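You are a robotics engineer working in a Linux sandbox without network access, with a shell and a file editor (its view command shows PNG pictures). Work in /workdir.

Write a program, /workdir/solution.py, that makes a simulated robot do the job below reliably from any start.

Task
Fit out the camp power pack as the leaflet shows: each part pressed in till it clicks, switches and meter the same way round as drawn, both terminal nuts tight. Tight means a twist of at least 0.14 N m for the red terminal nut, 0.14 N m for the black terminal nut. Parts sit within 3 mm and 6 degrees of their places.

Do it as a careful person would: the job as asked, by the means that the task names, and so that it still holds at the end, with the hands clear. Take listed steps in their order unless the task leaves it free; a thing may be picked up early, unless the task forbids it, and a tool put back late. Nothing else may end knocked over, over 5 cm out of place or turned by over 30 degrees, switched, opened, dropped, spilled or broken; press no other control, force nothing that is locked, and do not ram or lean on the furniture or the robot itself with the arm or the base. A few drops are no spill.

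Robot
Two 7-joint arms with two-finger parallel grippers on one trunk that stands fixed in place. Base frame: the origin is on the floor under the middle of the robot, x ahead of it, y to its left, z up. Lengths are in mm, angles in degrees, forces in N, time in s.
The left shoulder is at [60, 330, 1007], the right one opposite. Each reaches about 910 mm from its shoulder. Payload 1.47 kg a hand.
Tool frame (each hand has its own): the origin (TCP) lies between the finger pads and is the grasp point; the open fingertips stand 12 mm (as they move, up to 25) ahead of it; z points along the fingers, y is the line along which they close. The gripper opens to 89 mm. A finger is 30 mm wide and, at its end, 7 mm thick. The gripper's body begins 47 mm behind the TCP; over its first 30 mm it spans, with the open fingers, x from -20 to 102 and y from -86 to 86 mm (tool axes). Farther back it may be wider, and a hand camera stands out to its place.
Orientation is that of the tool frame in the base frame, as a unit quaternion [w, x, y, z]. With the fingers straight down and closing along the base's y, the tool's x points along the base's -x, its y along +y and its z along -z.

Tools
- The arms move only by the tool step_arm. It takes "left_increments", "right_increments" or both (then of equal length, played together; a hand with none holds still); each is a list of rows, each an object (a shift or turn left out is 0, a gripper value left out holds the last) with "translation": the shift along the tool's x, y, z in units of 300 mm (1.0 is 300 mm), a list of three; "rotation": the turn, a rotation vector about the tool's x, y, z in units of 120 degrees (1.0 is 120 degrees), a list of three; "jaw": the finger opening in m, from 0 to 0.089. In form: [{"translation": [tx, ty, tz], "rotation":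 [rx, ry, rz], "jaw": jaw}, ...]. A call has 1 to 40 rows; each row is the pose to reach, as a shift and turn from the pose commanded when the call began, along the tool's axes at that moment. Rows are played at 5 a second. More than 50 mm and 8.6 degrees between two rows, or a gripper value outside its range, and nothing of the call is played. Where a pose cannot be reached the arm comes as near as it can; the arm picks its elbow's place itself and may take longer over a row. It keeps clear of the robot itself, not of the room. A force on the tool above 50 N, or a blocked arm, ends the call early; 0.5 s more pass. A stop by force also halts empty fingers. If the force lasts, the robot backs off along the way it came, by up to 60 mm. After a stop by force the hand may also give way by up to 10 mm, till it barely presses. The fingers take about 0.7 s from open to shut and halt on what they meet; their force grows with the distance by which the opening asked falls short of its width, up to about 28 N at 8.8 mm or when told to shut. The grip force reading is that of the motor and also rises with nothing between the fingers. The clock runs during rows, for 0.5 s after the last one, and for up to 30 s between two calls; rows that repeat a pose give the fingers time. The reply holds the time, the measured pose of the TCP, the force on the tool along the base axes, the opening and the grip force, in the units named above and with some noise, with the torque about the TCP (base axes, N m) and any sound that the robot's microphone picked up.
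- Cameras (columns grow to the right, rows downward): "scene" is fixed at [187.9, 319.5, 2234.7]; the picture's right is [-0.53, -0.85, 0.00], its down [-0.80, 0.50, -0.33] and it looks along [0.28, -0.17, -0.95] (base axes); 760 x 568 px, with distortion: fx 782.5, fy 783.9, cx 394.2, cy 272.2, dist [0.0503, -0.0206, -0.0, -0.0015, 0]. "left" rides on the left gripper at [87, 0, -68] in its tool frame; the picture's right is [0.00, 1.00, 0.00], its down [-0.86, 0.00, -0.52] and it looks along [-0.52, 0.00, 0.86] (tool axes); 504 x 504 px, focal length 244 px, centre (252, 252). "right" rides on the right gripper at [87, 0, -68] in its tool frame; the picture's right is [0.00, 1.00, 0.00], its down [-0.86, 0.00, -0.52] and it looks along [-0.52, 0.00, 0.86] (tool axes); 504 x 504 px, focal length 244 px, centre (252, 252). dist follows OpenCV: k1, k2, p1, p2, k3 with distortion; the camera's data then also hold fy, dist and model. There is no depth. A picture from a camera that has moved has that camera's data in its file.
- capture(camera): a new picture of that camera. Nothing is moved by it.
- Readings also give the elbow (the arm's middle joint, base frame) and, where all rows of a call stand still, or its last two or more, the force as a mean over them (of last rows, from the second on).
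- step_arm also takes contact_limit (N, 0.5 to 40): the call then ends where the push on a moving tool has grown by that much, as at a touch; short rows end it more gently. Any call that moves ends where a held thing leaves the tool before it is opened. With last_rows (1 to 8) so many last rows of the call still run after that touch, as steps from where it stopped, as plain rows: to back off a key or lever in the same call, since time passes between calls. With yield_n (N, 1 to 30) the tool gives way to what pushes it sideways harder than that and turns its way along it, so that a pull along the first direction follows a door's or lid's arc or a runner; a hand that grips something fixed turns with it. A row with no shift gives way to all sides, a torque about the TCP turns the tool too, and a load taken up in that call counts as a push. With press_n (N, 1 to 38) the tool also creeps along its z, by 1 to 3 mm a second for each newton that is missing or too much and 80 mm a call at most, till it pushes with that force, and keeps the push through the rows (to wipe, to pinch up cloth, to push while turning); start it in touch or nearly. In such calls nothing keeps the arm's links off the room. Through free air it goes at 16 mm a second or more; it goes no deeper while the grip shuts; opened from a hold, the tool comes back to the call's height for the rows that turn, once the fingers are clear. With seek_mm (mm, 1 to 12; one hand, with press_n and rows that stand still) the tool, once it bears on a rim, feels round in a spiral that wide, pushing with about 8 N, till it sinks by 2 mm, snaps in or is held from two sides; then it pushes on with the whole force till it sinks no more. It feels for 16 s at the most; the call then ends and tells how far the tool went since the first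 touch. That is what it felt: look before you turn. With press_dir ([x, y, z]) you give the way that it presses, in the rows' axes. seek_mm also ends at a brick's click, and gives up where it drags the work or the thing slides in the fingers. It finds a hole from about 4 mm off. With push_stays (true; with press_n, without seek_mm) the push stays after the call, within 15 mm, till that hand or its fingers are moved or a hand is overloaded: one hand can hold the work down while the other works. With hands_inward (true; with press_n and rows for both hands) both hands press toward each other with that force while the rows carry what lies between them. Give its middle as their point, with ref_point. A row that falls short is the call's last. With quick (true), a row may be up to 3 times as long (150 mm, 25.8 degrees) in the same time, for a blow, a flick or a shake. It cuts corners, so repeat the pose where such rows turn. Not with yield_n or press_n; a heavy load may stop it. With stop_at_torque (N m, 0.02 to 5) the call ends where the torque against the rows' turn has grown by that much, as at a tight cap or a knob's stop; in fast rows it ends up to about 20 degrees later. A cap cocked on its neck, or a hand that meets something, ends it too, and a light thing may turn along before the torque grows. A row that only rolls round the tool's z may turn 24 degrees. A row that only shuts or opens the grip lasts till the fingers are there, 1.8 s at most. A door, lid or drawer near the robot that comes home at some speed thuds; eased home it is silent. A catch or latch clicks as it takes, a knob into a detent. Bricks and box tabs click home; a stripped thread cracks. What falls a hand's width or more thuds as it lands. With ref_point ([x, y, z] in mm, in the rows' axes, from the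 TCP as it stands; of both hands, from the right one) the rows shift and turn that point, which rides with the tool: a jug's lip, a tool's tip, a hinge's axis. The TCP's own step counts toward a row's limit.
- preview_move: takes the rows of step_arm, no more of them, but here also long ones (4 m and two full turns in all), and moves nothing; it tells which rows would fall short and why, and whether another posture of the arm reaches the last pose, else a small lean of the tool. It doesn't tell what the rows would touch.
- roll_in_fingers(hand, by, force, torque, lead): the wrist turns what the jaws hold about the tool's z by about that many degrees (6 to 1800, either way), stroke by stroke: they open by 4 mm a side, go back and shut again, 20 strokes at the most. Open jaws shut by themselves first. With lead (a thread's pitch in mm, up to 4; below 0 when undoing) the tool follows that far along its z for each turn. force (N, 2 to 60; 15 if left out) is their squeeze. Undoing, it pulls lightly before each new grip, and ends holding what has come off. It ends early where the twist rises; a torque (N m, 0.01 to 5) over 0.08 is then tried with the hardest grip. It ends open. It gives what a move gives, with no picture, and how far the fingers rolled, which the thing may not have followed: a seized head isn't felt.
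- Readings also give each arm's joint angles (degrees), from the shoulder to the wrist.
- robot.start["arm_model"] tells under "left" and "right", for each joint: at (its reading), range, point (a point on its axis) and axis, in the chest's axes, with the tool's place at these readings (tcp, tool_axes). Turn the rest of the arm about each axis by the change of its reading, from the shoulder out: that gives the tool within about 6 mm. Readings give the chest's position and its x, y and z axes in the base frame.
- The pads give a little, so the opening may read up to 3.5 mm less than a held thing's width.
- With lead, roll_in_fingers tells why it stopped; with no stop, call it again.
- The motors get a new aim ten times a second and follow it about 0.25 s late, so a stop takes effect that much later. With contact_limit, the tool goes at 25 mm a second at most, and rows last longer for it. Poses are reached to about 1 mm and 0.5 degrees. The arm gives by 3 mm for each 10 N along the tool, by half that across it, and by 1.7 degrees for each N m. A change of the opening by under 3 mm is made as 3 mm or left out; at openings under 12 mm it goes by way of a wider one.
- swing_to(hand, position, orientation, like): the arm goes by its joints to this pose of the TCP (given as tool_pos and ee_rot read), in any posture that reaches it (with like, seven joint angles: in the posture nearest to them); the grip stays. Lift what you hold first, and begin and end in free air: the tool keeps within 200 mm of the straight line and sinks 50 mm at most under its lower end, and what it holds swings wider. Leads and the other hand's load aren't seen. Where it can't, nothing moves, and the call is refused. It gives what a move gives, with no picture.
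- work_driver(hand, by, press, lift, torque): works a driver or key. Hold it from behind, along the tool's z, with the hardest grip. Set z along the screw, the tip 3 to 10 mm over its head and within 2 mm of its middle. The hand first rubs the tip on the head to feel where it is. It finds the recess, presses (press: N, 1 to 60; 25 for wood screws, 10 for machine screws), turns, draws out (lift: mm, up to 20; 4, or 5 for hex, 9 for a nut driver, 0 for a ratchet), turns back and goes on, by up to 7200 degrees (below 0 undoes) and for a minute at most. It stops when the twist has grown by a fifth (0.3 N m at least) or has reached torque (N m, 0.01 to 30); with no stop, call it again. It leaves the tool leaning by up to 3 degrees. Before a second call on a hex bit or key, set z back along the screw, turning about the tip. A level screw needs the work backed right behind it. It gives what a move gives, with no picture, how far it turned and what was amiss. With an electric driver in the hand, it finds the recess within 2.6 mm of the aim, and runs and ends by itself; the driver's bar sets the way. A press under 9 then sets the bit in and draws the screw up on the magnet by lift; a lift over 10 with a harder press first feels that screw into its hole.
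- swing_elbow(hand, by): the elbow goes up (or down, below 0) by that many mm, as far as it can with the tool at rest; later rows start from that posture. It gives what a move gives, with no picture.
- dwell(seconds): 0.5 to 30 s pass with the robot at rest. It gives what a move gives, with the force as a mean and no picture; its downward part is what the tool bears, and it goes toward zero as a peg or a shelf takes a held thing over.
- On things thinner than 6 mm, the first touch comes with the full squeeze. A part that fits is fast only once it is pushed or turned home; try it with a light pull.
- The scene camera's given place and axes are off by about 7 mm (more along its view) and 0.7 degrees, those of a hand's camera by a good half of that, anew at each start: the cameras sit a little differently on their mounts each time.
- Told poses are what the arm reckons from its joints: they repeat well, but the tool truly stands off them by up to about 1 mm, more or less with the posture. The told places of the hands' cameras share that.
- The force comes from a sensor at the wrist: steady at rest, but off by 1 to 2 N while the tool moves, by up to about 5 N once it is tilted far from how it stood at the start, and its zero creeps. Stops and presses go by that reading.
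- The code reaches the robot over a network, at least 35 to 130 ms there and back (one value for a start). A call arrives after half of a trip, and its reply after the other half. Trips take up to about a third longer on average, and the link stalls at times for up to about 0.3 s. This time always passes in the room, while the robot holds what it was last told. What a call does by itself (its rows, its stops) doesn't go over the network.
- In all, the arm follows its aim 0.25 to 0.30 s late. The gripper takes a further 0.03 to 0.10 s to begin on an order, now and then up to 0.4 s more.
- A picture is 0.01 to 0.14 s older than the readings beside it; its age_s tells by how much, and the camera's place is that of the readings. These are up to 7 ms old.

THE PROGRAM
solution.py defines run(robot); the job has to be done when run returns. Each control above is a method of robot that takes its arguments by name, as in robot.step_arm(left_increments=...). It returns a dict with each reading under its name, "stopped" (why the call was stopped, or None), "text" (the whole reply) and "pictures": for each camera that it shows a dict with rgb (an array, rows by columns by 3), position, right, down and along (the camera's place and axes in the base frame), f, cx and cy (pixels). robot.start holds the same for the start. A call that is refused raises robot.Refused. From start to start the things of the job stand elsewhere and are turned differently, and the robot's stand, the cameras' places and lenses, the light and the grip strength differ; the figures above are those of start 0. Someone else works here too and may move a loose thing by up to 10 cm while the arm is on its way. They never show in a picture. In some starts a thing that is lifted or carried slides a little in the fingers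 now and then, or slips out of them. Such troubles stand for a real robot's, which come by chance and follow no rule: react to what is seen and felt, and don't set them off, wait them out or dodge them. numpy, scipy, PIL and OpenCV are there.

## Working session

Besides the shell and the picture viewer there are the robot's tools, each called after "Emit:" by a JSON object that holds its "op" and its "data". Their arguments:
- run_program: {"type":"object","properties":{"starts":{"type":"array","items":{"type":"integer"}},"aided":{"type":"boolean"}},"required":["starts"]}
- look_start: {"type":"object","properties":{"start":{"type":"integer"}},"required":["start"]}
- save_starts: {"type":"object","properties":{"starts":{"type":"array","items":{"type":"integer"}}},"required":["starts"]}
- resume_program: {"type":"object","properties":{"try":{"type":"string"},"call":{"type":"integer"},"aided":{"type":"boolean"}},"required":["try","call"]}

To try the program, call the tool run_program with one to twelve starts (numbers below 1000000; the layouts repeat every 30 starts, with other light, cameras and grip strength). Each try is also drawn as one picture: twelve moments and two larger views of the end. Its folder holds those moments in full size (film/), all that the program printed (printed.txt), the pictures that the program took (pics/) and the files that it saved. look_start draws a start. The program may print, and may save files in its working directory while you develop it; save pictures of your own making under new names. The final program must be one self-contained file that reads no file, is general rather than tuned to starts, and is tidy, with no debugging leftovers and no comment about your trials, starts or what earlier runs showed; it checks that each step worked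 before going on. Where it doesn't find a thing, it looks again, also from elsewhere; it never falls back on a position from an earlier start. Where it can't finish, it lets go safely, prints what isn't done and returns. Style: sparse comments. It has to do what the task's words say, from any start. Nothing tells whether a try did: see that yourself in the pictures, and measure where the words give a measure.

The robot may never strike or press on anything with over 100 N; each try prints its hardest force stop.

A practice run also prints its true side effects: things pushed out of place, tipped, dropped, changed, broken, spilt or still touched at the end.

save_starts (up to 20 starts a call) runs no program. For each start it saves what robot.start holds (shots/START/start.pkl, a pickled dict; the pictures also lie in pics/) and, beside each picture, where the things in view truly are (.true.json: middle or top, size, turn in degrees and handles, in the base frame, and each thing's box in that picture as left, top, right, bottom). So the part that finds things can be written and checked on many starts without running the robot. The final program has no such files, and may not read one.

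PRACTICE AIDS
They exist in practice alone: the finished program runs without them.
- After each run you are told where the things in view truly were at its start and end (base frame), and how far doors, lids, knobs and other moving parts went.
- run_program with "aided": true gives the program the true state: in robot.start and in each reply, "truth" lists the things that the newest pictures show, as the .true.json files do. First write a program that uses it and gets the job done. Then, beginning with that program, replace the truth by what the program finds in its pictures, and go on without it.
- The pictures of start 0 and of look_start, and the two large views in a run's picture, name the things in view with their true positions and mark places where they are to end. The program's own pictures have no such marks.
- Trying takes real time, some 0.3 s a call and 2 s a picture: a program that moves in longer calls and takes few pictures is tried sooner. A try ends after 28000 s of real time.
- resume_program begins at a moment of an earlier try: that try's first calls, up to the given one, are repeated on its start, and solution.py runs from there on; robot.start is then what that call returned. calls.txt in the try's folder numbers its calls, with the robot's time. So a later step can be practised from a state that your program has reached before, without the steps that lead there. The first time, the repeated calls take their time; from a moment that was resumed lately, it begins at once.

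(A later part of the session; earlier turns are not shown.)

Emit:
{"op": "run_program", "data": {"starts": [30,31,32,33,35,36,51,53,54,55], "aided": true}}

```text
start 30: the program ran to its end; ended at 2265 s after 1450 calls; force stops 0; side effects: none; picture: runs/029_start30/film.png
truly, at the start (base frame, mm): yellow blade fuse middle [653.0, 446.0, 744.0], turned -6.0 degrees; yellow blade fuse middle [680.0, 362.0, 744.0], turned -27.0 degrees; green blade fuse middle [480.0, 46.0, 744.0], turned -78.0 degrees; orange blade fuse middle [492.0, 236.0, 744.0], turned 95.0 degrees; red blade fuse middle [488.0, 108.0, 744.0], turned -43.0 degrees; blue blade fuse middle [513.0, 514.0, 744.0], turned 107.0 degrees; blue switch module middle [659.0, 294.0, 751.0], turned 173.0 degrees; yellow switch module middle [477.0, 396.0, 751.0], turned -113.0 degrees; green switch module middle [481.0, -80.0, 751.0], turned -16.0 degrees; red switch module middle [475.0, 318.0, 751.0], turned -152.0 degrees; lighter outlet middle [851.0, -476.0, 754.0], turned 3.0 degrees; lighter outlet middle [671.0, -481.0, 754.0], turned -68.0 degrees; usb outlet middle [515.0, -213.0, 754.0], turned -7.0 degrees; volt meter middle [565.0, -342.0, 754.0], turned 39.0 degrees; grey relay middle [674.0, -242.0, 754.0], turned -45.0 degrees; grey relay middle [754.0, -232.0, 754.0], turned 78.0 degrees
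truly, at the end (base frame, mm): yellow blade fuse middle [593.0, 130.0, 824.0], turned 90.0 degrees; yellow blade fuse middle [593.0, 99.0, 824.0], turned 90.0 degrees; green blade fuse middle [593.0, 68.0, 824.0], turned 91.0 degrees; orange blade fuse middle [593.0, 37.0, 824.0], turned 90.0 degrees; red blade fuse middle [593.0, 6.0, 824.0], turned -89.0 degrees; blue blade fuse middle [593.0, -25.0, 824.0], turned 90.0 degrees; blue switch module middle [661.0, 130.0, 824.0], turned -90.0 degrees; yellow switch module middle [661.0, 85.0, 824.0], turned -90.0 degrees; green switch module middle [497.0, -98.0, 755.0], turned 0.0 degrees; red switch module middle [661.0, -5.0, 824.0], turned -90.0 degrees; lighter outlet middle [723.0, 80.0, 823.0], turned 38.0 degrees; lighter outlet middle [723.0, 130.0, 823.0], turned -75.0 degrees; usb outlet middle [723.0, 30.0, 823.0], turned 93.0 degrees; volt meter middle [723.0, -20.0, 823.0], turned -91.0 degrees; grey relay middle [661.0, -60.0, 832.0], turned -90.0 degrees; grey relay middle [661.0, -115.0, 832.0], turned 0.0 degrees
faults {9: 'seat', 3: 'face', 19: 'face', 8: 'click'}
black lighter outlet: the black lighter outlet slipped out of the fingers
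green switch: the green switch is not home
GAVE UP green switch Lost('the green switch is not to be seen')
red switch: the red switch slipped out of the fingers
clear cover: the clear cover slid in the fingers
red key: the red key slipped out of the fingers
All parts are fitted.
real time 2921

start 31: the program ran to its end; ended at 2324 s after 1432 calls; force stops 0; side effects: none; picture: runs/029_start31/film.png
truly, at the start (base frame, mm): yellow blade fuse middle [552.0, 67.0, 744.0], turned 102.0 degrees; yellow blade fuse middle [250.0, 288.0, 744.0], turned 18.0 degrees; green blade fuse middle [212.0, 303.0, 744.0], turned 151.0 degrees; orange blade fuse middle [224.0, 174.0, 744.0], turned 174.0 degrees; red blade fuse middle [391.0, 191.0, 744.0], turned -102.0 degrees; blue blade fuse middle [599.0, 209.0, 744.0], turned 25.0 degrees; blue switch module middle [595.0, 132.0, 751.0], turned 161.0 degrees; yellow switch module middle [278.0, 487.0, 751.0], turned 122.0 degrees; green switch module middle [366.0, 443.0, 751.0], turned -17.0 degrees; red switch module middle [573.0, 352.0, 751.0], turned 146.0 degrees; lighter outlet middle [283.0, -355.0, 754.0], turned 106.0 degrees; lighter outlet middle [243.0, -285.0, 754.0], turned -127.0 degrees; usb outlet middle [582.0, -478.0, 754.0], turned 68.0 degrees; volt meter middle [250.0, -26.0, 754.0], turned -122.0 degrees; grey relay middle [401.0, -317.0, 754.0], turned -4.0 degrees; grey relay middle [299.0, -527.0, 754.0], turned -116.0 degrees
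truly, at the end (base frame, mm): yellow blade fuse middle [343.0, 80.0, 824.0], turned -90.0 degrees; yellow blade fuse middle [343.0, 49.0, 824.0], turned 91.0 degrees; green blade fuse middle [343.0, 18.0, 824.0], turned 90.0 degrees; orange blade fuse middle [343.0, -13.0, 825.0], turned 90.0 degrees; red blade fuse middle [343.0, -44.0, 824.0], turned -90.0 degrees; blue blade fuse middle [343.0, -75.0, 824.0], turned 90.0 degrees; blue switch module middle [568.0, -18.0, 755.0], turned -90.0 degrees; yellow switch module middle [411.0, 35.0, 823.0], turned -89.0 degrees; green switch module middle [411.0, -10.0, 824.0], turned -90.0 degrees; red switch module middle [411.0, -55.0, 823.0], turned -90.0 degrees; lighter outlet middle [473.0, 80.0, 823.0], turned 152.0 degrees; lighter outlet middle [473.0, 30.0, 823.0], turned -90.0 degrees; usb outlet middle [473.0, -20.0, 823.0], turned 88.0 degrees; volt meter middle [473.0, -70.0, 823.0], turned -89.0 degrees; grey relay middle [411.0, -110.0, 832.0], turned -91.0 degrees; grey relay middle [411.0, -165.0, 832.0], turned -180.0 degrees
faults {0: 'seat', 7: 'face', 18: 'face', 6: 'click'}
red nut: the red nut slipped out of the fingers
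black lighter outlet: the fingers did not close on the black lighter outlet as expected
blue switch: the blue switch is not home
GAVE UP blue switch Lost('the blue switch is not to be seen')
yellow switch: the yellow switch slipped out of the fingers
clear cover: the clear cover slipped out of the fingers
GAVE UP clear cover Lost('the clear cover is not to be seen')
All parts are fitted.
real time 2917

start 32: the program ran to its end; ended at 3221 s after 1879 calls; force stops 2, the hardest at 50 N; side effects: none; picture: runs/029_start32/film.png
truly, at the start (base frame, mm): yellow blade fuse middle [483.0, 386.0, 744.0], turned 54.0 degrees; yellow blade fuse middle [646.0, 456.0, 744.0], turned 67.0 degrees; green blade fuse middle [592.0, 582.0, 744.0], turned -109.0 degrees; orange blade fuse middle [489.0, 462.0, 744.0], turned 0.0 degrees; red blade fuse middle [842.0, 247.0, 744.0], turned 118.0 degrees; blue blade fuse middle [730.0, 369.0, 744.0], turned 128.0 degrees; blue switch module middle [711.0, 534.0, 751.0], turned -1.0 degrees; yellow switch module middle [731.0, 622.0, 751.0], turned 12.0 degrees; green switch module middle [487.0, 123.0, 751.0], turned -125.0 degrees; red switch module middle [493.0, 237.0, 751.0], turned -75.0 degrees; lighter outlet middle [489.0, 27.0, 754.0], turned -103.0 degrees; lighter outlet middle [837.0, 5.0, 754.0], turned -178.0 degrees; usb outlet middle [603.0, -210.0, 754.0], turned -10.0 degrees; volt meter middle [499.0, -104.0, 754.0], turned 132.0 degrees; grey relay middle [713.0, -375.0, 754.0], turned 76.0 degrees; grey relay middle [638.0, -273.0, 754.0], turned -142.0 degrees
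truly, at the end (base frame, mm): yellow blade fuse middle [593.0, 199.0, 824.0], turned 90.0 degrees; yellow blade fuse middle [593.0, 230.0, 824.0], turned 90.0 degrees; green blade fuse middle [593.0, 168.0, 824.0], turned 90.0 degrees; orange blade fuse middle [529.0, -125.0, 757.0], turned 0.0 degrees; red blade fuse middle [842.0, 247.0, 744.0], turned 118.0 degrees; blue blade fuse middle [730.0, 369.0, 744.0], turned 128.0 degrees; blue switch module middle [661.0, 230.0, 823.0], turned -90.0 degrees; yellow switch module middle [661.0, 185.0, 823.0], turned -91.0 degrees; green switch module middle [661.0, 140.0, 823.0], turned -90.0 degrees; red switch module middle [661.0, 95.0, 824.0], turned -90.0 degrees; lighter outlet middle [723.0, 230.0, 823.0], turned -106.0 degrees; lighter outlet middle [723.0, 180.0, 823.0], turned -14.0 degrees; usb outlet middle [723.0, 130.0, 823.0], turned 90.0 degrees; volt meter middle [723.0, 80.0, 823.0], turned -89.0 degrees; grey relay middle [642.0, 36.0, 839.0], turned -32.0 degrees; grey relay middle [661.0, -15.0, 832.0], turned -90.0 degrees
faults {1: 'seat', 10: 'face', 18: 'face', 15: 'click'}
black nut: the black nut slipped out of the fingers
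black lighter outlet: the black lighter outlet cannot be brought within reach
black lighter outlet: the black lighter outlet cannot be brought within reach
black lighter outlet: the black lighter outlet cannot be brought within reach
black lighter outlet: the black lighter outlet cannot be brought within reach
yellow switch: the right arm stopped short
GAVE UP yellow switch Lost('the yellow switch is not to be seen')
grey relay: the grey relay slipped out of the fingers
grey relay: the left arm stopped short
grey relay: the right arm stopped short
grey relay: the right arm stopped short
grey relay: the left arm stopped short
grey relay: the left arm stopped short
grey relay: the right arm stopped short
grey relay: the right arm stopped short
grey relay: the left arm stopped short
grey relay: the left arm stopped short
GAVE UP grey relay Trouble('the grey relay could not be fitted')
orange fuse: the orange fuse slid in the fingers
orange fuse: the orange fuse is not home
GAVE UP orange fuse Lost('the orange fuse is not to be seen')
Stopped: too many.
Not fitted: orange fuse, red fuse, blue fuse, clear cover, red key
real time 3860

start 33: the program ran to its end; ended at 2805 s after 1771 calls; force stops 0; side effects: pack fuse1 on the floor; picture: runs/029_start33/film.png
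truly, at the start (base frame, mm): yellow blade fuse middle [626.0, 475.0, 744.0], turned -69.0 degrees; yellow blade fuse middle [496.0, 547.0, 744.0], turned 70.0 degrees; green blade fuse middle [581.0, 291.0, 744.0], turned 57.0 degrees; orange blade fuse middle [665.0, 354.0, 744.0], turned -177.0 degrees; red blade fuse middle [653.0, 221.0, 744.0], turned -178.0 degrees; blue blade fuse middle [378.0, 330.0, 744.0], turned 180.0 degrees; blue switch module middle [385.0, 105.0, 751.0], turned 62.0 degrees; yellow switch module middle [543.0, 210.0, 751.0], turned 154.0 degrees; green switch module middle [737.0, 376.0, 751.0], turned -180.0 degrees; red switch module middle [730.0, 262.0, 751.0], turned 140.0 degrees; lighter outlet middle [510.0, -276.0, 754.0], turned -19.0 degrees; lighter outlet middle [402.0, -106.0, 754.0], turned 108.0 degrees; usb outlet middle [552.0, -363.0, 754.0], turned 21.0 degrees; volt meter middle [450.0, -410.0, 754.0], turned 97.0 degrees; grey relay middle [637.0, -497.0, 754.0], turned 91.0 degrees; grey relay middle [412.0, -216.0, 754.0], turned -53.0 degrees
truly, at the end (base frame, mm): yellow blade fuse middle [222.0, -630.0, 4.0], turned 25.0 degrees; yellow blade fuse middle [493.0, 130.0, 824.0], turned 90.0 degrees; green blade fuse middle [493.0, 68.0, 824.0], turned 90.0 degrees; orange blade fuse middle [493.0, 37.0, 824.0], turned 90.0 degrees; red blade fuse middle [493.0, 6.0, 824.0], turned 90.0 degrees; blue blade fuse middle [493.0, -25.0, 824.0], turned 89.0 degrees; blue switch module middle [561.0, 130.0, 823.0], turned -90.0 degrees; green switch module middle [561.0, 40.0, 824.0], turned -90.0 degrees; red switch module middle [561.0, -5.0, 824.0], turned -90.0 degrees; lighter outlet middle [623.0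, 130.0, 823.0], turned 143.0 degrees; lighter outlet middle [623.0, 80.0, 823.0], turned 109.0 degrees; usb outlet middle [623.0, 30.0, 823.0], turned 89.0 degrees; volt meter middle [623.0, -20.0, 823.0], turned -90.0 degrees; grey relay middle [561.0, -115.0, 832.0], turned 91.0 degrees; grey relay middle [561.0, -60.0, 832.0], turned 0.0 degrees; red terminal nut middle [623.0, -75.0, 839.0], turned -145.0 degrees
faults {2: 'seat', 17: 'face', 1: 'face', 18: 'click'}
black nut: the black nut slipped out of the fingers
black nut: the fingers met something on their way to the black nut
black nut: the fingers met something on their way to the black nut
black nut: the fingers met something on their way to the black nut
black nut: the black nut slid in the fingers
black lighter outlet: the black lighter outlet slipped out of the fingers
black lighter outlet: the black lighter outlet slipped out of the fingers
black lighter outlet: the arm refused the swing
yellow fuse: the yellow fuse slid in the fingers
yellow fuse: there is no way to hand over the yellow fuse
right hand: there is no room for the yellow fuse
right hand: there is no room for the yellow fuse
right hand: there is no room for the yellow fuse
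GAVE UP yellow fuse Lost('the yellow fuse is not to be seen')
right hand: there is no room for the yellow fuse
right hand: there is no room for the yellow fuse
right hand: there is no room for the yellow fuse
blue fuse: the blue fuse slipped out of the fingers
clear cover: the clear cover slipped out of the fingers
clear cover: the clear cover slipped out of the fingers
clear cover: the clear cover slipped out of the fingers
clear cover: the clear cover slid in the fingers
clear cover: the clear cover is not home
GAVE UP clear cover Lost('the clear cover is not to be seen')
All parts are fitted.
real time 3477

start 35: the program ran to its end; ended at 2702 s after 1662 calls; force stops 0; side effects: none; picture: runs/029_start35/film.png
truly, at the start (base frame, mm): yellow blade fuse middle [559.0, 484.0, 744.0], turned -107.0 degrees; yellow blade fuse middle [463.0, 513.0, 744.0], turned 95.0 degrees; green blade fuse middle [409.0, 489.0, 744.0], turned 111.0 degrees; orange blade fuse middle [504.0, 571.0, 744.0], turned -62.0 degrees; red blade fuse middle [292.0, 158.0, 744.0], turned -147.0 degrees; blue blade fuse middle [432.0, 366.0, 744.0], turned -150.0 degrees; blue switch module middle [286.0, 414.0, 751.0], turned 75.0 degrees; yellow switch module middle [274.0, 273.0, 751.0], turned 91.0 degrees; green switch module middle [641.0, 147.0, 751.0], turned -127.0 degrees; red switch module middle [620.0, 239.0, 751.0], turned 135.0 degrees; lighter outlet middle [296.0, -211.0, 754.0], turned 31.0 degrees; lighter outlet middle [567.0, -226.0, 754.0], turned -18.0 degrees; usb outlet middle [596.0, -81.0, 754.0], turned -5.0 degrees; volt meter middle [371.0, -258.0, 754.0], turned 127.0 degrees; grey relay middle [383.0, -140.0, 754.0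], turned 41.0 degrees; grey relay middle [465.0, -203.0, 754.0], turned 114.0 degrees
truly, at the end (base frame, mm): yellow blade fuse middle [393.0, 230.0, 824.0], turned -90.0 degrees; yellow blade fuse middle [393.0, 199.0, 824.0], turned 89.0 degrees; green blade fuse middle [393.0, 168.0, 824.0], turned 90.0 degrees; orange blade fuse middle [393.0, 137.0, 824.0], turned 90.0 degrees; red blade fuse middle [393.0, 106.0, 824.0], turned 90.0 degrees; blue blade fuse middle [393.0, 75.0, 824.0], turned 90.0 degrees; blue switch module middle [461.0, 230.0, 823.0], turned -90.0 degrees; yellow switch module middle [461.0, 185.0, 824.0], turned -90.0 degrees; green switch module middle [461.0, 140.0, 824.0], turned -90.0 degrees; red switch module middle [461.0, 95.0, 823.0], turned -90.0 degrees; lighter outlet middle [523.0, 180.0, 822.0], turned -89.0 degrees; lighter outlet middle [523.0, 230.0, 823.0], turned -19.0 degrees; usb outlet middle [523.0, 130.0, 823.0], turned 90.0 degrees; volt meter middle [554.0, -157.0, 755.0], turned -149.0 degrees; grey relay middle [461.0, -15.0, 832.0], turned -90.0 degrees; grey relay middle [461.0, 40.0, 832.0], turned 180.0 degrees
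faults {4: 'seat', 7: 'face', 17: 'face', 5: 'click'}
blue USB outlet: the blue USB outlet slipped out of the fingers
white volt meter: the white volt meter is not home
GAVE UP white volt meter Lost('the white volt meter is not to be seen')
blue switch: the fingers met something on their way to the blue switch
yellow switch: the yellow switch turned in the fingers
yellow switch: the yellow switch slipped out of the fingers
yellow switch: the fingers met something on their way to the yellow switch
yellow switch: the yellow switch slid in the fingers
yellow switch: the yellow switch slipped out of the fingers
blue fuse: the blue fuse slipped out of the fingers
All parts are fitted.
real time 3596

start 36: the program ran to its end; ended at 2708 s after 1706 calls; force stops 0; side effects: none; picture: runs/029_start36/film.png
truly, at the start (base frame, mm): yellow blade fuse middle [445.0, 149.0, 744.0], turned -165.0 degrees; yellow blade fuse middle [452.0, 503.0, 744.0], turned 165.0 degrees; green blade fuse middle [332.0, 207.0, 744.0], turned -1.0 degrees; orange blade fuse middle [523.0, 409.0, 744.0], turned 15.0 degrees; red blade fuse middle [397.0, 429.0, 744.0], turned -84.0 degrees; blue blade fuse middle [333.0, -37.0, 744.0], turned 135.0 degrees; blue switch module middle [659.0, 227.0, 751.0], turned -48.0 degrees; yellow switch module middle [341.0, 317.0, 751.0], turned 51.0 degrees; green switch module middle [666.0, 370.0, 751.0], turned -180.0 degrees; red switch module middle [651.0, 125.0, 751.0], turned -93.0 degrees; lighter outlet middle [380.0, -477.0, 754.0], turned -149.0 degrees; lighter outlet middle [353.0, -377.0, 754.0], turned -155.0 degrees; usb outlet middle [542.0, -253.0, 754.0], turned -92.0 degrees; volt meter middle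 [617.0, -327.0, 754.0], turned 101.0 degrees; grey relay middle [321.0, -161.0, 754.0], turned -118.0 degrees; grey relay middle [638.0, -267.0, 754.0], turned -56.0 degrees
truly, at the end (base frame, mm): yellow blade fuse middle [443.0, 49.0, 824.0], turned -90.0 degrees; yellow blade fuse middle [443.0, 80.0, 824.0], turned 89.0 degrees; green blade fuse middle [443.0, 18.0, 824.0], turned 90.0 degrees; orange blade fuse middle [443.0, -13.0, 824.0], turned 90.0 degrees; red blade fuse middle [443.0, -44.0, 824.0], turned 90.0 degrees; blue blade fuse middle [410.0, -330.0, 744.0], turned -90.0 degrees; blue switch module middle [511.0, 80.0, 823.0], turned -90.0 degrees; yellow switch module middle [511.0, 35.0, 823.0], turned -90.0 degrees; green switch module middle [511.0, -10.0, 823.0], turned -90.0 degrees; red switch module middle [510.0, -55.0, 823.0], turned -90.0 degrees; lighter outlet middle [573.0, 80.0, 823.0], turned -62.0 degrees; lighter outlet middle [573.0, 30.0, 823.0], turned -122.0 degrees; usb outlet middle [573.0, -20.0, 823.0], turned 89.0 degrees; volt meter middle [573.0, -70.0, 823.0], turned -89.0 degrees; grey relay middle [511.0, -165.0, 832.0], turned 180.0 degrees; grey relay middle [511.0, -110.0, 832.0], turned -90.0 degrees
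faults {19: 'seat', 7: 'face', 11: 'face', 17: 'click'}
yellow switch: the yellow switch slipped out of the fingers
yellow switch: the fingers met something on their way to the yellow switch
yellow switch: the yellow switch cannot be brought within reach
grey relay: the grey relay slid in the fingers
grey relay: the grey relay slipped out of the fingers
yellow fuse: the yellow fuse slipped out of the fingers
blue fuse: the blue fuse is not home
GAVE UP blue fuse Lost('the blue fuse is not to be seen')
red key: the red key slipped out of the fingers
All parts are fitted.
real time 3187

start 51: the program ran to its end; ended at 2043 s after 1235 calls; force stops 0; side effects: none; picture: runs/029_start51/film.png
truly, at the start (base frame, mm): yellow blade fuse middle [309.0, 346.0, 744.0], turned 7.0 degrees; yellow blade fuse middle [404.0, 578.0, 744.0], turned -76.0 degrees; green blade fuse middle [583.0, 638.0, 744.0], turned -51.0 degrees; orange blade fuse middle [447.0, 688.0, 744.0], turned 51.0 degrees; red blade fuse middle [291.0, 21.0, 744.0], turned -139.0 degrees; blue blade fuse middle [285.0, 501.0, 744.0], turned -42.0 degrees; blue switch module middle [430.0, 406.0, 751.0], turned -164.0 degrees; yellow switch module middle [492.0, 593.0, 751.0], turned -57.0 degrees; green switch module middle [608.0, 324.0, 751.0], turned 104.0 degrees; red switch module middle [446.0, 480.0, 751.0], turned -94.0 degrees; lighter outlet middle [561.0, -316.0, 754.0], turned -18.0 degrees; lighter outlet middle [289.0, 248.0, 754.0], turned -78.0 degrees; usb outlet middle [388.0, -118.0, 754.0], turned -179.0 degrees; volt meter middle [488.0, -102.0, 754.0], turned 14.0 degrees; grey relay middle [316.0, -34.0, 754.0], turned -179.0 degrees; grey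 relay middle [514.0, -5.0, 754.0], turned 99.0 degrees
truly, at the end (base frame, mm): yellow blade fuse middle [393.0, 237.0, 824.0], turned -90.0 degrees; yellow blade fuse middle [393.0, 330.0, 824.0], turned -91.0 degrees; green blade fuse middle [583.0, 638.0, 744.0], turned -51.0 degrees; orange blade fuse middle [447.0, 688.0, 744.0], turned 51.0 degrees; red blade fuse middle [291.0, 21.0, 744.0], turned -139.0 degrees; blue blade fuse middle [285.0, 501.0, 744.0], turned -42.0 degrees; blue switch module middle [423.0, -55.0, 755.0], turned -150.0 degrees; yellow switch module middle [461.0, 285.0, 823.0], turned -91.0 degrees; green switch module middle [461.0, 240.0, 824.0], turned -90.0 degrees; red switch module middle [461.0, 195.0, 824.0], turned -90.0 degrees; lighter outlet middle [523.0, 280.0, 823.0], turned -171.0 degrees; lighter outlet middle [523.0, 330.0, 823.0], turned 86.0 degrees; usb outlet middle [523.0, 230.0, 823.0], turned -90.0 degrees; volt meter middle [523.0, 180.0, 823.0], turned -94.0 degrees; grey relay middle [461.0, 140.0, 832.0], turned 179.0 degrees; grey relay middle [459.0, 78.0, 839.0], turned 159.0 degrees
faults {5: 'seat', 13: 'face', 11: 'face', 6: 'click'}
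white volt meter: the white volt meter slipped out of the fingers
blue switch: the fingers did not close on the blue switch as expected
blue switch: the blue switch is not home
GAVE UP blue switch Lost('the blue switch is not to be seen')
grey relay: the grey relay slipped out of the fingers
grey relay: the fingers met something on their way to the grey relay
GAVE UP grey relay Lost('the grey relay is not to be seen')
yellow fuse: the yellow fuse slipped out of the fingers
GAVE UP yellow fuse Lost('the yellow fuse is not to be seen')
Stopped: too many.
Not fitted: yellow fuse, green fuse, orange fuse, red fuse, blue fuse, clear cover, red key
real time 2339

start 53: the program ran to its end; ended at 3130 s after 1929 calls; force stops 0; side effects: none; picture: runs/029_start53/film.png
truly, at the start (base frame, mm): yellow blade fuse middle [867.0, 389.0, 744.0], turned 97.0 degrees; yellow blade fuse middle [752.0, 176.0, 744.0], turned -176.0 degrees; green blade fuse middle [540.0, 175.0, 744.0], turned -113.0 degrees; orange blade fuse middle [530.0, 323.0, 744.0], turned -175.0 degrees; red blade fuse middle [555.0, 85.0, 744.0], turned -22.0 degrees; blue blade fuse middle [701.0, 230.0, 744.0], turned 146.0 degrees; blue switch module middle [693.0, 395.0, 751.0], turned 0.0 degrees; yellow switch module middle [668.0, 155.0, 751.0], turned -158.0 degrees; green switch module middle [604.0, 400.0, 751.0], turned 63.0 degrees; red switch module middle [530.0, 269.0, 751.0], turned 114.0 degrees; lighter outlet middle [599.0, -610.0, 754.0], turned -140.0 degrees; lighter outlet middle [556.0, -34.0, 754.0], turned -106.0 degrees; usb outlet middle [556.0, -318.0, 754.0], turned 36.0 degrees; volt meter middle [766.0, -359.0, 754.0], turned 122.0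 degrees; grey relay middle [536.0, -106.0, 754.0], turned 119.0 degrees; grey relay middle [560.0, -189.0, 754.0], turned 30.0 degrees
truly, at the end (base frame, mm): yellow blade fuse middle [643.0, -1.0, 824.0], turned 89.0 degrees; yellow blade fuse middle [643.0, 30.0, 824.0], turned 89.0 degrees; green blade fuse middle [643.0, -32.0, 824.0], turned -91.0 degrees; orange blade fuse middle [643.0, -63.0, 824.0], turned 90.0 degrees; red blade fuse middle [643.0, -94.0, 824.0], turned 89.0 degrees; blue blade fuse middle [643.0, -125.0, 824.0], turned 90.0 degrees; blue switch module middle [711.0, 30.0, 823.0], turned -90.0 degrees; yellow switch module middle [711.0, -15.0, 824.0], turned -90.0 degrees; green switch module middle [711.0, -60.0, 823.0], turned -91.0 degrees; red switch module middle [711.0, -105.0, 823.0], turned -90.0 degrees; lighter outlet middle [773.0, -20.0, 823.0], turned -38.0 degrees; lighter outlet middle [773.0, 30.0, 823.0], turned -152.0 degrees; usb outlet middle [773.0, -70.0, 823.0], turned -90.0 degrees; volt meter middle [773.0, -120.0, 823.0], turned -93.0 degrees; grey relay middle [711.0, -160.0, 832.0], turned 90.0 degrees; grey relay middle [711.0, -215.0, 832.0], turned -90.0 degrees
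faults {3: 'seat', 11: 'face', 6: 'face', 0: 'click'}
black lighter outlet: the fingers did not close on the black lighter outlet as expected
black lighter outlet: the black lighter outlet slipped out of the fingers
blue switch: the blue switch slipped out of the fingers
blue switch: the blue switch cannot be brought within reach
red switch: the arm refused the swing
grey relay: the grey relay slipped out of the fingers
green fuse: the green fuse slid in the fingers
clear cover: the clear cover slid in the fingers
clear cover: the clear cover slid in the fingers
clear cover: the clear cover slid in the fingers
clear cover: the clear cover slid in the fingers
clear cover: the clear cover slid in the fingers
All parts are fitted.
real time 4035

start 54: the program ran to its end; ended at 1668 s after 1036 calls; force stops 0; side effects: pack fuse2 on the floor; picture: runs/029_start54/film.png
truly, at the start (base frame, mm): yellow blade fuse middle [608.0, 255.0, 744.0], turned 70.0 degrees; yellow blade fuse middle [624.0, 312.0, 744.0], turned 87.0 degrees; green blade fuse middle [819.0, 190.0, 744.0], turned -74.0 degrees; orange blade fuse middle [633.0, 384.0, 744.0], turned -66.0 degrees; red blade fuse middle [728.0, 281.0, 744.0], turned 157.0 degrees; blue blade fuse middle [472.0, 194.0, 744.0], turned -7.0 degrees; blue switch module middle [689.0, 223.0, 751.0], turned 107.0 degrees; yellow switch module middle [506.0, 92.0, 751.0], turned -66.0 degrees; green switch module middle [649.0, 523.0, 751.0], turned -21.0 degrees; red switch module middle [836.0, -2.0, 751.0], turned -176.0 degrees; lighter outlet middle [678.0, -254.0, 754.0], turned -46.0 degrees; lighter outlet middle [503.0, 6.0, 754.0], turned -87.0 degrees; usb outlet middle [626.0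, -372.0, 754.0], turned -35.0 degrees; volt meter middle [501.0, -401.0, 754.0], turned -116.0 degrees; grey relay middle [550.0, -201.0, 754.0], turned -55.0 degrees; grey relay middle [799.0, -344.0, 754.0], turned -164.0 degrees
truly, at the end (base frame, mm): yellow blade fuse middle [593.0, 130.0, 823.0], turned 90.0 degrees; green blade fuse middle [819.0, 190.0, 744.0], turned -74.0 degrees; orange blade fuse middle [633.0, 384.0, 744.0], turned -66.0 degrees; red blade fuse middle [728.0, 281.0, 744.0], turned 157.0 degrees; blue blade fuse middle [472.0, 194.0, 744.0], turned -7.0 degrees; blue switch module middle [661.0, 130.0, 823.0], turned -90.0 degrees; yellow switch module middle [499.0, 98.0, 755.0], turned 1.0 degrees; green switch module middle [661.0, 40.0, 823.0], turned -90.0 degrees; red switch module middle [836.0, -2.0, 751.0], turned -176.0 degrees; lighter outlet middle [723.0, 80.0, 823.0], turned -37.0 degrees; lighter outlet middle [723.0, 130.0, 823.0], turned -102.0 degrees; usb outlet middle [723.0, 30.0, 823.0], turned -93.0 degrees; volt meter middle [723.0, -20.0, 823.0], turned -91.0 degrees; grey relay middle [661.0, -115.0, 832.0], turned -91.0 degrees; grey relay middle [661.0, -60.0, 832.0], turned 180.0 degrees; red terminal nut middle [723.0, -75.0, 847.0], turned -87.0 degrees
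faults {0: 'seat', 12: 'face', 14: 'face', 7: 'click'}
red nut: the red nut slipped out of the fingers
The red nut holds against a pull, but may not be quite home.
yellow switch: the yellow switch is not home
GAVE UP yellow switch Lost('the yellow switch is not to be seen')
red switch: the clear cover slipped out of the fingers
red switch: there is no way to take the red switch
red switch: there is no way to take the red switch
red switch: there is no way to take the red switch
red switch: there is no way to take the red switch
red switch: there is no way to take the red switch
red switch: there is no way to take the red switch
red switch: there is no way to take the red switch
red switch: there is no way to take the red switch
red switch: there is no way to take the red switch
GAVE UP red switch Trouble('the red switch could not be fitted')
yellow fuse: the yellow fuse slipped out of the fingers
yellow fuse: the fingers did not close on the yellow fuse as expected
yellow fuse: the yellow fuse slipped out of the fingers
GAVE UP yellow fuse Lost('the yellow fuse is not to be seen')
Stopped: too many.
Not fitted: yellow fuse, green fuse, orange fuse, red fuse, blue fuse, clear cover, red key
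real time 1978

start 55: the program ran to its end; ended at 2250 s after 1433 calls; force stops 0; side effects: none; picture: runs/029_start55/film.png
truly, at the start (base frame, mm): yellow blade fuse middle [551.0, 498.0, 744.0], turned 37.0 degrees; yellow blade fuse middle [577.0, 305.0, 744.0], turned -125.0 degrees; green blade fuse middle [453.0, 55.0, 744.0], turned -67.0 degrees; orange blade fuse middle [442.0, 132.0, 744.0], turned -169.0 degrees; red blade fuse middle [441.0, 192.0, 744.0], turned -88.0 degrees; blue blade fuse middle [636.0, 331.0, 744.0], turned -41.0 degrees; blue switch module middle [792.0, 463.0, 751.0], turned -37.0 degrees; yellow switch module middle [687.0, 467.0, 751.0], turned -114.0 degrees; green switch module middle [590.0, 393.0, 751.0], turned 0.0 degrees; red switch module middle [819.0, 402.0, 751.0], turned 132.0 degrees; lighter outlet middle [481.0, -400.0, 754.0], turned -14.0 degrees; lighter outlet middle [683.0, -261.0, 754.0], turned -103.0 degrees; usb outlet middle [464.0, -217.0, 754.0], turned -158.0 degrees; volt meter middle [565.0, -255.0, 754.0], turned -138.0 degrees; grey relay middle [607.0, -324.0, 754.0], turned 84.0 degrees; grey relay middle [747.0, -226.0, 754.0], turned 144.0 degrees
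truly, at the end (base frame, mm): yellow blade fuse middle [543.0, 130.0, 824.0], turned 90.0 degrees; yellow blade fuse middle [447.0, -34.0, 757.0], turned 90.0 degrees; green blade fuse middle [543.0, 68.0, 824.0], turned 90.0 degrees; orange blade fuse middle [543.0, 37.0, 824.0], turned 90.0 degrees; red blade fuse middle [543.0, 6.0, 827.0], turned 90.0 degrees; blue blade fuse middle [543.0, -25.0, 824.0], turned 90.0 degrees; blue switch module middle [611.0, 130.0, 824.0], turned -90.0 degrees; yellow switch module middle [611.0, 85.0, 823.0], turned -90.0 degrees; green switch module middle [611.0, 40.0, 824.0], turned -90.0 degrees; red switch module middle [611.0, -5.0, 823.0], turned -89.0 degrees; lighter outlet middle [673.0, 80.0, 823.0], turned -123.0 degrees; lighter outlet middle [673.0, 130.0, 823.0], turned -117.0 degrees; usb outlet middle [673.0, 30.0, 823.0], turned -84.0 degrees; volt meter middle [673.0, -20.0, 823.0], turned -89.0 degrees; grey relay middle [611.0, -60.0, 832.0], turned 0.0 degrees; grey relay middle [611.0, -115.0, 832.0], turned -90.0 degrees
faults {16: 'seat', 19: 'face', 4: 'face', 13: 'click'}
blue USB outlet: the blue USB outlet slipped out of the fingers
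yellow fuse: the yellow fuse is not home
GAVE UP yellow fuse Lost('the yellow fuse is not to be seen')
red fuse: the red fuse slipped out of the fingers
The red fuse holds against a pull, but may not be quite home.
clear cover: the clear cover is not home
GAVE UP clear cover Lost('the clear cover is not to be seen')
red key: the red key slipped out of the fingers
All parts are fitted.
real time 2759
```

```bash
cd /workdir; cat dev/ev.sh dev/seg.sh dev/f.sh; bash dev/seg.sh 029_start32 3 "^(PLAN|TROUBLE|CRASH|CONFIRM\*|DISCOVER|SLIDE)" 40 150
```

```text
#!/bin/bash
# events only
grep -vE "^   [0-9]+ |^     twist|^(TAKE|FIT|CLOSE_IN|HAND_OVER)$|^$" /workdir/runs/$1/trace.txt | sed -E 's/ \([0-9.]+s\)$//; s/ +/ /g; s/\[ /[/g; s/ \]/]/g'
#!/bin/bash
# seg.sh RUN STEP [from-pattern] [maxlines]
awk -v s="^STEP $2 " '$0~s{f=1;next} /^STEP/{f=0} f' /workdir/runs/$1/trace.txt | awk -v p="${3:-.}" '$0~p{f=1} f' | sed -E "s/ q=\[[^]]*\]//; s/\{'contact_limit': ([0-9.]+)\}/c\1/; s/, 'press_dir'[^]]*\]//; s/\|[0-9]+\]/]/; s/ +/ /g; s/,//g; s/\([0-9.]+s\)//; s/^ //" | head -${4:-60} | cut -c1-${5:-130}
#!/bin/bash
sed -n "$2p" /workdir/runs/$1/trace.txt | sed -E "s/ q=\[[^]]*\]//; s/\{'contact_limit': ([0-9.]+)\}/c\1/; s/\|[0-9]+\]/]/; s/ +/ /g; s/,//g; s/\([0-9.]+s\)//; s/^ //; s/stopped in row . \((left|right) hand\): //; s/; the commanded pose is now the measured one//; s/\{'press_n[^}]*\}/SEEK/; s/the (left|right) tool went since the first touch:/went/; s/\(the readings are from after the stop\)//" | cut -c1-${3:-170}
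PLAN 19.1 clear cover left SLIDE drag [888. 389. 752.] by [-114. 113. -0.] 
PLAN 19.1 clear cover left SLIDE drag [888. 389. 752.] by [-114. 113. -0.] 
PLAN 22.6 black lighter outlet left SLIDE drag [837. 5. 755.] by [ 31. 116. -0.] 
LOOK_AT
PLAN 19.1 clear cover left SLIDE drag [888. 389. 752.] by [-114. 113. -0.] 
PLAN 19.1 clear cover left SLIDE drag [888. 389. 752.] by [-114. 113. -0.] 
PLAN 22.6 black lighter outlet left SLIDE drag [837. 5. 755.] by [ 31. 116. -0.] 
SLIDE
408 [730] l p=[721.8 231.5 903.0] f=[0.3 0.0 -0.6] o=0.0/22.2 
409 [731] swing l p=[809.7 16.6 877.6] f=[0.0 -0.4 -0.5] o=0.0/22.1 
410 [733] l p=[836.0 7.5 833.6] f=[0.5 -0.3 -0.6] o=0.0/22.4 
411 [735] l c4.0 p=[835.7 7.0 791.1] f=[0.1 0.2 0.7] o=0.0/22.1 
412 [736] l p=[835.5 8.1 838.8] f=[0.6 0.1 -1.0] o=0.0/21.9 
LOOK_AT
413 [738] swing l p=[801.2 19.9 856.9] f=[0.9 -0.5 -0.4] o=0.0/22.3 
415 picture #37 left
CONFIRM* black lighter outlet True fit 0.66 moved [-0.8 0.1] 0.7
CLOSE_IN
PLAN 19.1 clear cover left SLIDE drag [888. 389. 752.] by [-114. 113. -0.] 
PLAN 19.1 clear cover left SLIDE drag [888. 389. 752.] by [-114. 113. -0.] 
PLAN 22.6 black lighter outlet left SLIDE drag [837. 6. 755.] by [ 31. 116. -0.] 
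LOOK_AT
PLAN 19.1 clear cover left SLIDE drag [888. 389. 752.] by [-114. 113. -0.] 
PLAN 19.1 clear cover left SLIDE drag [888. 389. 752.] by [-114. 113. -0.] 
PLAN 22.6 black lighter outlet left SLIDE drag [837. 6. 755.] by [ 31. 116. -0.] 
SLIDE
416 [747] l p=[800.9 20.2 856.9] f=[0.3 -0.3 -0.3] o=0.0/23.0 
417 [748] swing l p=[834.0 6.5 856.9] f=[0.4 0.2 -0.9] o=0.0/22.3 
418 [750] l p=[834.5 7.3 833.0] f=[0.1 -0.1 -0.7] o=0.0/23.1 
419 [752] l c4.0 p=[835.0 7.1 791.7] f=[0.7 -0.4 1.2] o=0.0/21.9 
420 [753] l p=[834.7 7.4 838.8] f=[0.4 -0.6 -1.1] o=0.0/22.4 
LOOK_AT
421 [754] swing l p=[799.8 20.6 856.7] f=[0.7 -0.9 -0.2] o=0.0/23.1 
423 picture #38 left
CONFIRM* black lighter outlet True fit 0.64 moved [-0.2 0.1] 0.2
CLOSE_IN
PLAN 19.1 clear cover left SLIDE drag [888. 389. 752.] by [-114. 113. -0.] 
PLAN 19.1 clear cover left SLIDE drag [888. 389. 752.] by [-114. 113. -0.] 
PLAN 22.6 black lighter outlet left SLIDE drag [836. 6. 755.] by [ 31. 116. -0.] 
LOOK_ATawk: warning: escape sequence `\*' treated as plain `*'
```

```bash
cd /workdir; grep -c CRASH runs/029_start*/trace.txt; grep -n "stopped short" runs/029_start32/trace.txt | head -4
```

```text
runs/029_start30/trace.txt:0
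runs/029_start31/trace.txt:0
runs/029_start32/trace.txt:0
runs/029_start33/trace.txt:0
runs/029_start35/trace.txt:0
runs/029_start36/trace.txt:0
runs/029_start51/trace.txt:0
runs/029_start53/trace.txt:0
runs/029_start54/trace.txt:0
runs/029_start55/trace.txt:0
1502:TROUBLE in fit: the right arm stopped short
1842:TROUBLE in fit: the left arm stopped short
1876:TROUBLE in fit: the right arm stopped short
1908:TROUBLE in fit: the right arm stopped short
```

```bash
cd /workdir; sed -n '/def havens/,/def plan/p' src/i_plan.py; bash dev/ev.sh 029_start32 | awk '/^STEP 3/{f=1} /^STEP 4/{f=0} f' | grep -v "cover left\|^LOOK_AT" | tail -32 | cut -c1-110; grep -n "c4.0\|contact_limit': 4" runs/029_start32/trace.txt | grep "p=\[8[23]" | sed -E 's/ q=\[[^]]*\]//' | cut -c1-140 | tail -8
```

```text
    def havens(self, thing):
        """Straight moves that bring a thing to where it can be lifted, each with a cost."""
        world, moves, costs = self.world, [], []
        firm = world.obstacles([t for t in world.loose() if t.kind not in (RACK, BLOCK)], TABLE - 100)
        for turn in range(0, 360, 15):
            steps = np.outer(np.arange(0, 301, 20), world.pack[:3, :3] @ rot(EZ, turn) @ EX)
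            blocks = moved(thing.blocks(), [shift(*step) for step in steps])
            room, company = clearance(blocks, firm), clearance(blocks, world.obstacles(thing, TABLE - 100))
            free = np.cumprod((room > min(room[0], 10) - 1) & (world.within(thing.middle + steps) > 45))
            crowded = np.maximum.accumulate(company < min(company[0], 8) - 1)
            chosen = [k for k in range(2, len(steps), 2) if free[k]]
            moves += list(steps[chosen])
            costs += list(chosen * np.array(0.15) + 5 * crowded[chosen])
        if not moves:
            return []
        sides = heading(thing.pose[:3, 0]) + (np.array([-12, 0, 12]) if thing.kind is COVER else np.arange(0, 180, 30))
        probes = np.array([pose(tool_axes(side + back, lean), (0, 0, 7 + lean / 4)) @ shift(z=-tip(40))
                           for side in sides for back in (0, 180) for lean in (0, 18, 32)])
        spots = np.array([shift(*(thing.middle + move)[:2], TABLE) for move in moves])
        ease = np.min([self.rate(hand, (spots[:, None] @ probes).reshape(-1, 4, 4), 50, thing)[1] for hand in HANDS], 0)
        ease = ease.reshape(len(moves), len(sides), -1).min(2)
        costs = costs + np.minimum(ease, 9).mean(1)
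        return [(costs[k], moves[k]) for k in np.argsort(costs) if np.isfinite(ease[k]).sum() >= 2]

    @staticmethod
    def drag_poses(thing, way):
        """Poses in which the shut fingers bear on a thing's flat top, and their costs."""
        P = np.vstack(thing.bodies())
        top = P[P[:, 2] > P[:, 2].max() - 0.3]
        if len(top) < 4 or np.linalg.svd(top - top.mean(0))[1][1] < 5 * np.sqrt(len(top)):
            return np.zeros((0, 4, 4)), np.zeros(0)
        spot = top.mean(0) + 50 * (thing.kind is COVER) * (way @ thing.pose[:3, 0]) * thing.pose[:3, 0]
        turns = [tool_axes(side, lean) for side in range(0, 360, 30) for lean in (0, 15, 26, 36, 46, -15, -26, -36)]
        poses = np.array([pose(R, spot - lowest(hand_blocks(0.0)[:2], R)) for R in turns])
        return poses, 1.5 * (1 + poses[:, 2, 2])

    @staticmethod
    def push_poses(thing, way, stick):
        """Poses in which a flat side of the shut fingers or of the stick stands behind a thing, and their costs."""
        if stick:
            end = apply(inv(STICK.pose), corners((-95, -21, 0), (-95, 21, 24)))
        else:
            end = corners((-15, -7, tip(0)), (15, 7, tip(0)))
        across, poses, costs = np.cross(EZ, way), [], []
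        behind = ((np.vstack(thing.bodies()) - thing.middle) @ way).min()
        tilts = (0, 7, -7, 13, -13, 20, -20) + (30, -30) * (not stick)
        for turn, tilt, room in itertools.product(range(0, 360, 90), tilts, (9, 4)):
            R = rot(way, tilt) @ tool_axes(heading(way) + turn, -44 * stick)
            P = end @ R.T
            spot = thing.middle + way * (behind - room - (P @ way).max()) - across * (P @ across).mean()
            poses.append(pose(R, (*spot[:2], TABLE + 2.5 - P[:, 2].min())))
            costs.append((42 - np.ptp(P @ across)) / 7 + (tilt / 16) ** 2 + 9 - room)
        return np.array(poses), np.array(costs)

    def stick_cost(self, hand):
        covers = [t for t in self.world.loose() if t.kind is COVER]
        self.stick_hand = hand
        cost = self.plan(covers).cost if covers else np.inf
        self.stick_hand = None
        return cost + 1

    def slide_plan(self, thing):
        """The best way to move a thing that cannot be lifted along the table."""
        best, obstacles = Plan(np.inf), self.world.obstacles(thing, TABLE - 20)
        stick, havens = moved(COVER.shape.blocks, inv(STICK.pose)), self.havens(thing)[:40]
        means = ["drag"] if thing.kind is COVER else ["drag", "push", "stick"]
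        for by, hand in itertools.product(means, HANDS):
            base = 12 + (self.stick_cost(hand) if by == "stick" and havens else 0)
            for cost, move in havens:
                if base + cost >= best.cost:
                    break
                starts, total = self.drag_poses(thing, unit(move)) if by == "drag" else self.push_poses(thing, unit(move), by == "stick")
                total, worst = total + base + cost, np.zeros(len(starts))
                for share in (0, 1, 0.5, 0.25, 0.75):
                    k = np.flatnonzero(total + worst < best.cost)
                    if len(k):
                        poses = shift(*(share * move)) @ starts[k]
                        rated = self.rate(hand, poses, STICK.width * (by == "stick"), thing, back=20)[1]
                        if by == "stick":
                            rated[clearance(moved(stick, poses), obstacles) < 3] = np.inf
                        worst[k] = np.maximum(worst[k], rated)
                total += worst
                if len(total) and total.min() < best.cost:
                    best = Slide(total.min(), thing, hand, by, starts[np.argmin(total)], move)
        return best

    def plan(self, things, stay=None):
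PLAN 22.5 black lighter outlet left SLIDE drag [843. 31. 755.] by [31. 116. -0.]
SLIDE
CONFIRM* black lighter outlet True fit 0.66 moved [-0.2 0.1] 0.1
PLAN 22.5 black lighter outlet left SLIDE drag [843. 31. 755.] by [31. 116. -0.]
PLAN 22.5 black lighter outlet left SLIDE drag [843. 31. 755.] by [31. 116. -0.]
SLIDE
CONFIRM* black lighter outlet True fit 0.66 moved [0. -0.3] 0.0
PLAN 22.5 black lighter outlet left SLIDE drag [843. 31. 755.] by [31. 116. -0.]
PLAN 22.5 black lighter outlet left SLIDE drag [843. 31. 755.] by [31. 116. -0.]
SLIDE
CONFIRM* black lighter outlet True fit 0.66 moved [0.1 0.2] 0.2
PLAN 22.5 black lighter outlet left SLIDE drag [843. 31. 755.] by [31. 116. -0.]
PLAN 22.5 black lighter outlet left SLIDE drag [843. 31. 755.] by [31. 116. -0.]
SLIDE
CONFIRM* black lighter outlet True fit 0.68 moved [-0.2 0.1] 0.2
RECOVER
PLAN 22.5 black lighter outlet left SLIDE drag [843. 31. 755.] by [31. 116. -0.]
PLAN 22.5 black lighter outlet left SLIDE drag [843. 31. 755.] by [31. 116. -0.]
SLIDE
CONFIRM* black lighter outlet True fit 0.65 moved [1.4 0.9] 0.4
PLAN 9.2 black lighter outlet left at [875. 148. 755.] lean 30 w36 o50 snug=True to [656. 324. 740.]
CONFIRM* black lighter outlet True fit 0.65 moved [0. -0.1] 0.1
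LAY_DOWN
LOCATE 0 [0.4 0.5 0.3] [0.1 -0.1 0.1]
CONFIRM* black lighter outlet True fit 0.66 moved [-0.1 -0.1] 0.5
PLAN 1.8 black lighter outlet left at [655. 323. 755.] lean 6 w36 o50 snug=True to None
CONFIRM* black lighter outlet True fit 0.77 moved [-0.2 -0.6] 2.1
PACK 0.71 [-0. -0.1 0.2] [0. 0. 0.]
LOCATE 0 [-0.4 0.2 0.] [0.1 0.1 0.]
PRESSED False 7N h=0.7
PRESSED True 23N h=-0.4
SEATED True True err [0.4 -0.1 -0.6] [0.2 0.1 -0.1] F=23
494:   411 [735|932]  l {'contact_limit': 4.0} p=[835.7, 7.0, 791.1] f=[0.1, 0.2, 0.7] o=0.0/22.1  
512:   419 [752|952]  l {'contact_limit': 4.0} p=[835.0, 7.1, 791.7] f=[0.7, -0.4, 1.2] o=0.0/21.9  
530:   427 [769|974]  l {'contact_limit': 4.0} p=[834.3, 6.6, 791.8] f=[0.6, -0.4, 1.6] o=0.0/22.5  
548:   435 [788|997]  l {'contact_limit': 4.0} p=[834.4, 6.9, 791.0] f=[2.2, -0.1, 2.2] o=0.0/22.7  
566:   443 [806|1019]  l {'contact_limit': 4.0} p=[834.6, 7.3, 791.9] f=[0.4, -0.3, -0.5] o=0.0/22.4  
584:   451 [824|1042]  l {'contact_limit': 4.0} p=[834.0, 6.8, 790.8] f=[0.2, -0.5, 0.7] o=0.0/22.3  
602:   459 [841|1063]  l {'contact_limit': 4.0} p=[834.2, 6.2, 791.5] f=[1.1, -0.6, 0.5] o=0.0/22.6  
620:   467 [859|1085]  l {'contact_limit': 4.0} p=[833.6, 6.7, 791.0] f=[0.5, -0.3, 0.0] o=0.0/0.1 stopped in row 9 (left hand): the force o
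```

```bash
cd /workdir; bash dev/f.sh 029_start32 1488,1506 190; echo ....; bash dev/f.sh 029_start32 1834,1846 220;  echo ....; bash dev/f.sh 029_start32 1868,1878 220
```

```text
1004 [1789] r p=[656.4 185.8 861.3] f=[-0.9 -2.4 0.0] o=24.1/28.6 
SEEK True 
1005 [1790] r c4.0 p=[656.4 185.8 861.3] f=[-1.4 -2.2 1.6] o=24.1/28.2 TOUCH 
1006 [1792] r p=[656.2 185.8 861.3] f=[-1.4 -2.8 6.2] o=24.1/27.4 
1007 [1793] r p=[656.3 185.9 861.3] f=[-1.7 -1.9 7.6] o=24.1/27.9 
PRESSED False 8N h=4.0 
1008 [1794] r p=[656.2 185.6 861.2] f=[0.0 -0.5 10.7] o=24.1/28.3 
1009 [1796] r p=[656.2 185.5 861.1] f=[-0.2 -1.3 14.5] o=24.1/28.1 
1010 [1797] r p=[656.2 185.7 856.8] f=[1.9 1.3 13.6] o=24.1/28.2 heard: snap
PRESSED True 14N h=-0.5 
SEATED True True err [ 0.7 0.2 -0.7] [ 1. -0.5 -0.6] F=14 
1011 [1798] r p=[656.6 185.8 856.8] f=[1.4 0.2 3.0] o=24.1/27.7 
1012 [1799] r p=[656.0 185.3 854.2] f=[0.9 0.0 0.7] o=32.6/0.0 
1013 [1801] r p=[654.6 183.4 886.8] f=[0.9 0.1 0.1] o=32.6/0.1 
TROUBLE in fit: the right arm stopped short
RECOVER
1014 [1802] r c12.0 p=[653.0 181.9 907.0] f=[0.7 -0.1 0.0] o=32.6/0.1 
PULL_OUT True 
1015 [1806] r p=[488.2 40.1 1268.7] f=[0.8 0.1 0.0] o=32.6/0.1 
....
REFUSED swing_to it found no way there; nothing moved
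1288 [2264] swing l p=[633.8 -123.0 934.6] f=[-0.2 -0.3 -1.3] o=27.9/28.7 
1289 [2265] swing l p=[660.4 40.5 949.2] f=[-0.3 -0.1 -1.0] o=27.9/27.5 
1290 [2266] l p=[661.0 40.2 891.9] f=[-0.7 -0.4 2.3] o=27.9/27.6 
1292 picture #169 left
PACK 0.71 [-0.4 -0.8 0.7] [-0. 0. 0.] 
LOCATE 0 [ 0.1 0. -0. ] [ 0. -0. -0.]
1293 [2269] l p=[662.1 40.3 891.8] f=[-0.3 0.5 14.4] o=27.9/27.7 
TROUBLE in fit: the left arm stopped short
RECOVER
1294 [2270] l p=[662.5 39.9 891.7] f=[-0.6 0.0 1.8] o=27.9/27.5 
1295 [2272] l c12.0 p=[662.7 39.8 926.3] f=[-0.3 -0.4 -1.2] o=27.9/27.5 
PULL_OUT True 
....
1311 [2298] r p=[524.4 -162.1 838.0] f=[1.4 -0.8 0.1] o=42.2/0.0 
1312 [2302] r c5.0 p=[528.4 -159.3 791.7] f=[1.3 -0.9 0.0] o=42.2/0.0 
1313 [2303] r p=[528.4 -159.3 791.8] f=[1.3 -0.6 0.3] o=27.9/28.0 
1314 [2305] r p=[528.1 -159.3 837.0] f=[1.3 -0.8 -0.3] o=27.9/28.0 
FIT
1315 [2306] r p=[528.3 -158.9 950.2] f=[1.4 -0.3 -0.2] o=27.9/27.2 
1316 [2308] swing r p=[645.6 32.4 949.9] f=[1.5 -0.7 -0.4] o=27.9/27.2 
1317 [2309] r p=[664.3 38.7 903.2] f=[4.9 -3.0 12.6] o=27.9/28.1 
TROUBLE in fit: the right arm stopped short
RECOVER
1318 [2310] r p=[662.9 39.3 903.6] f=[1.7 -1.4 2.6] o=27.9/28.2 
```

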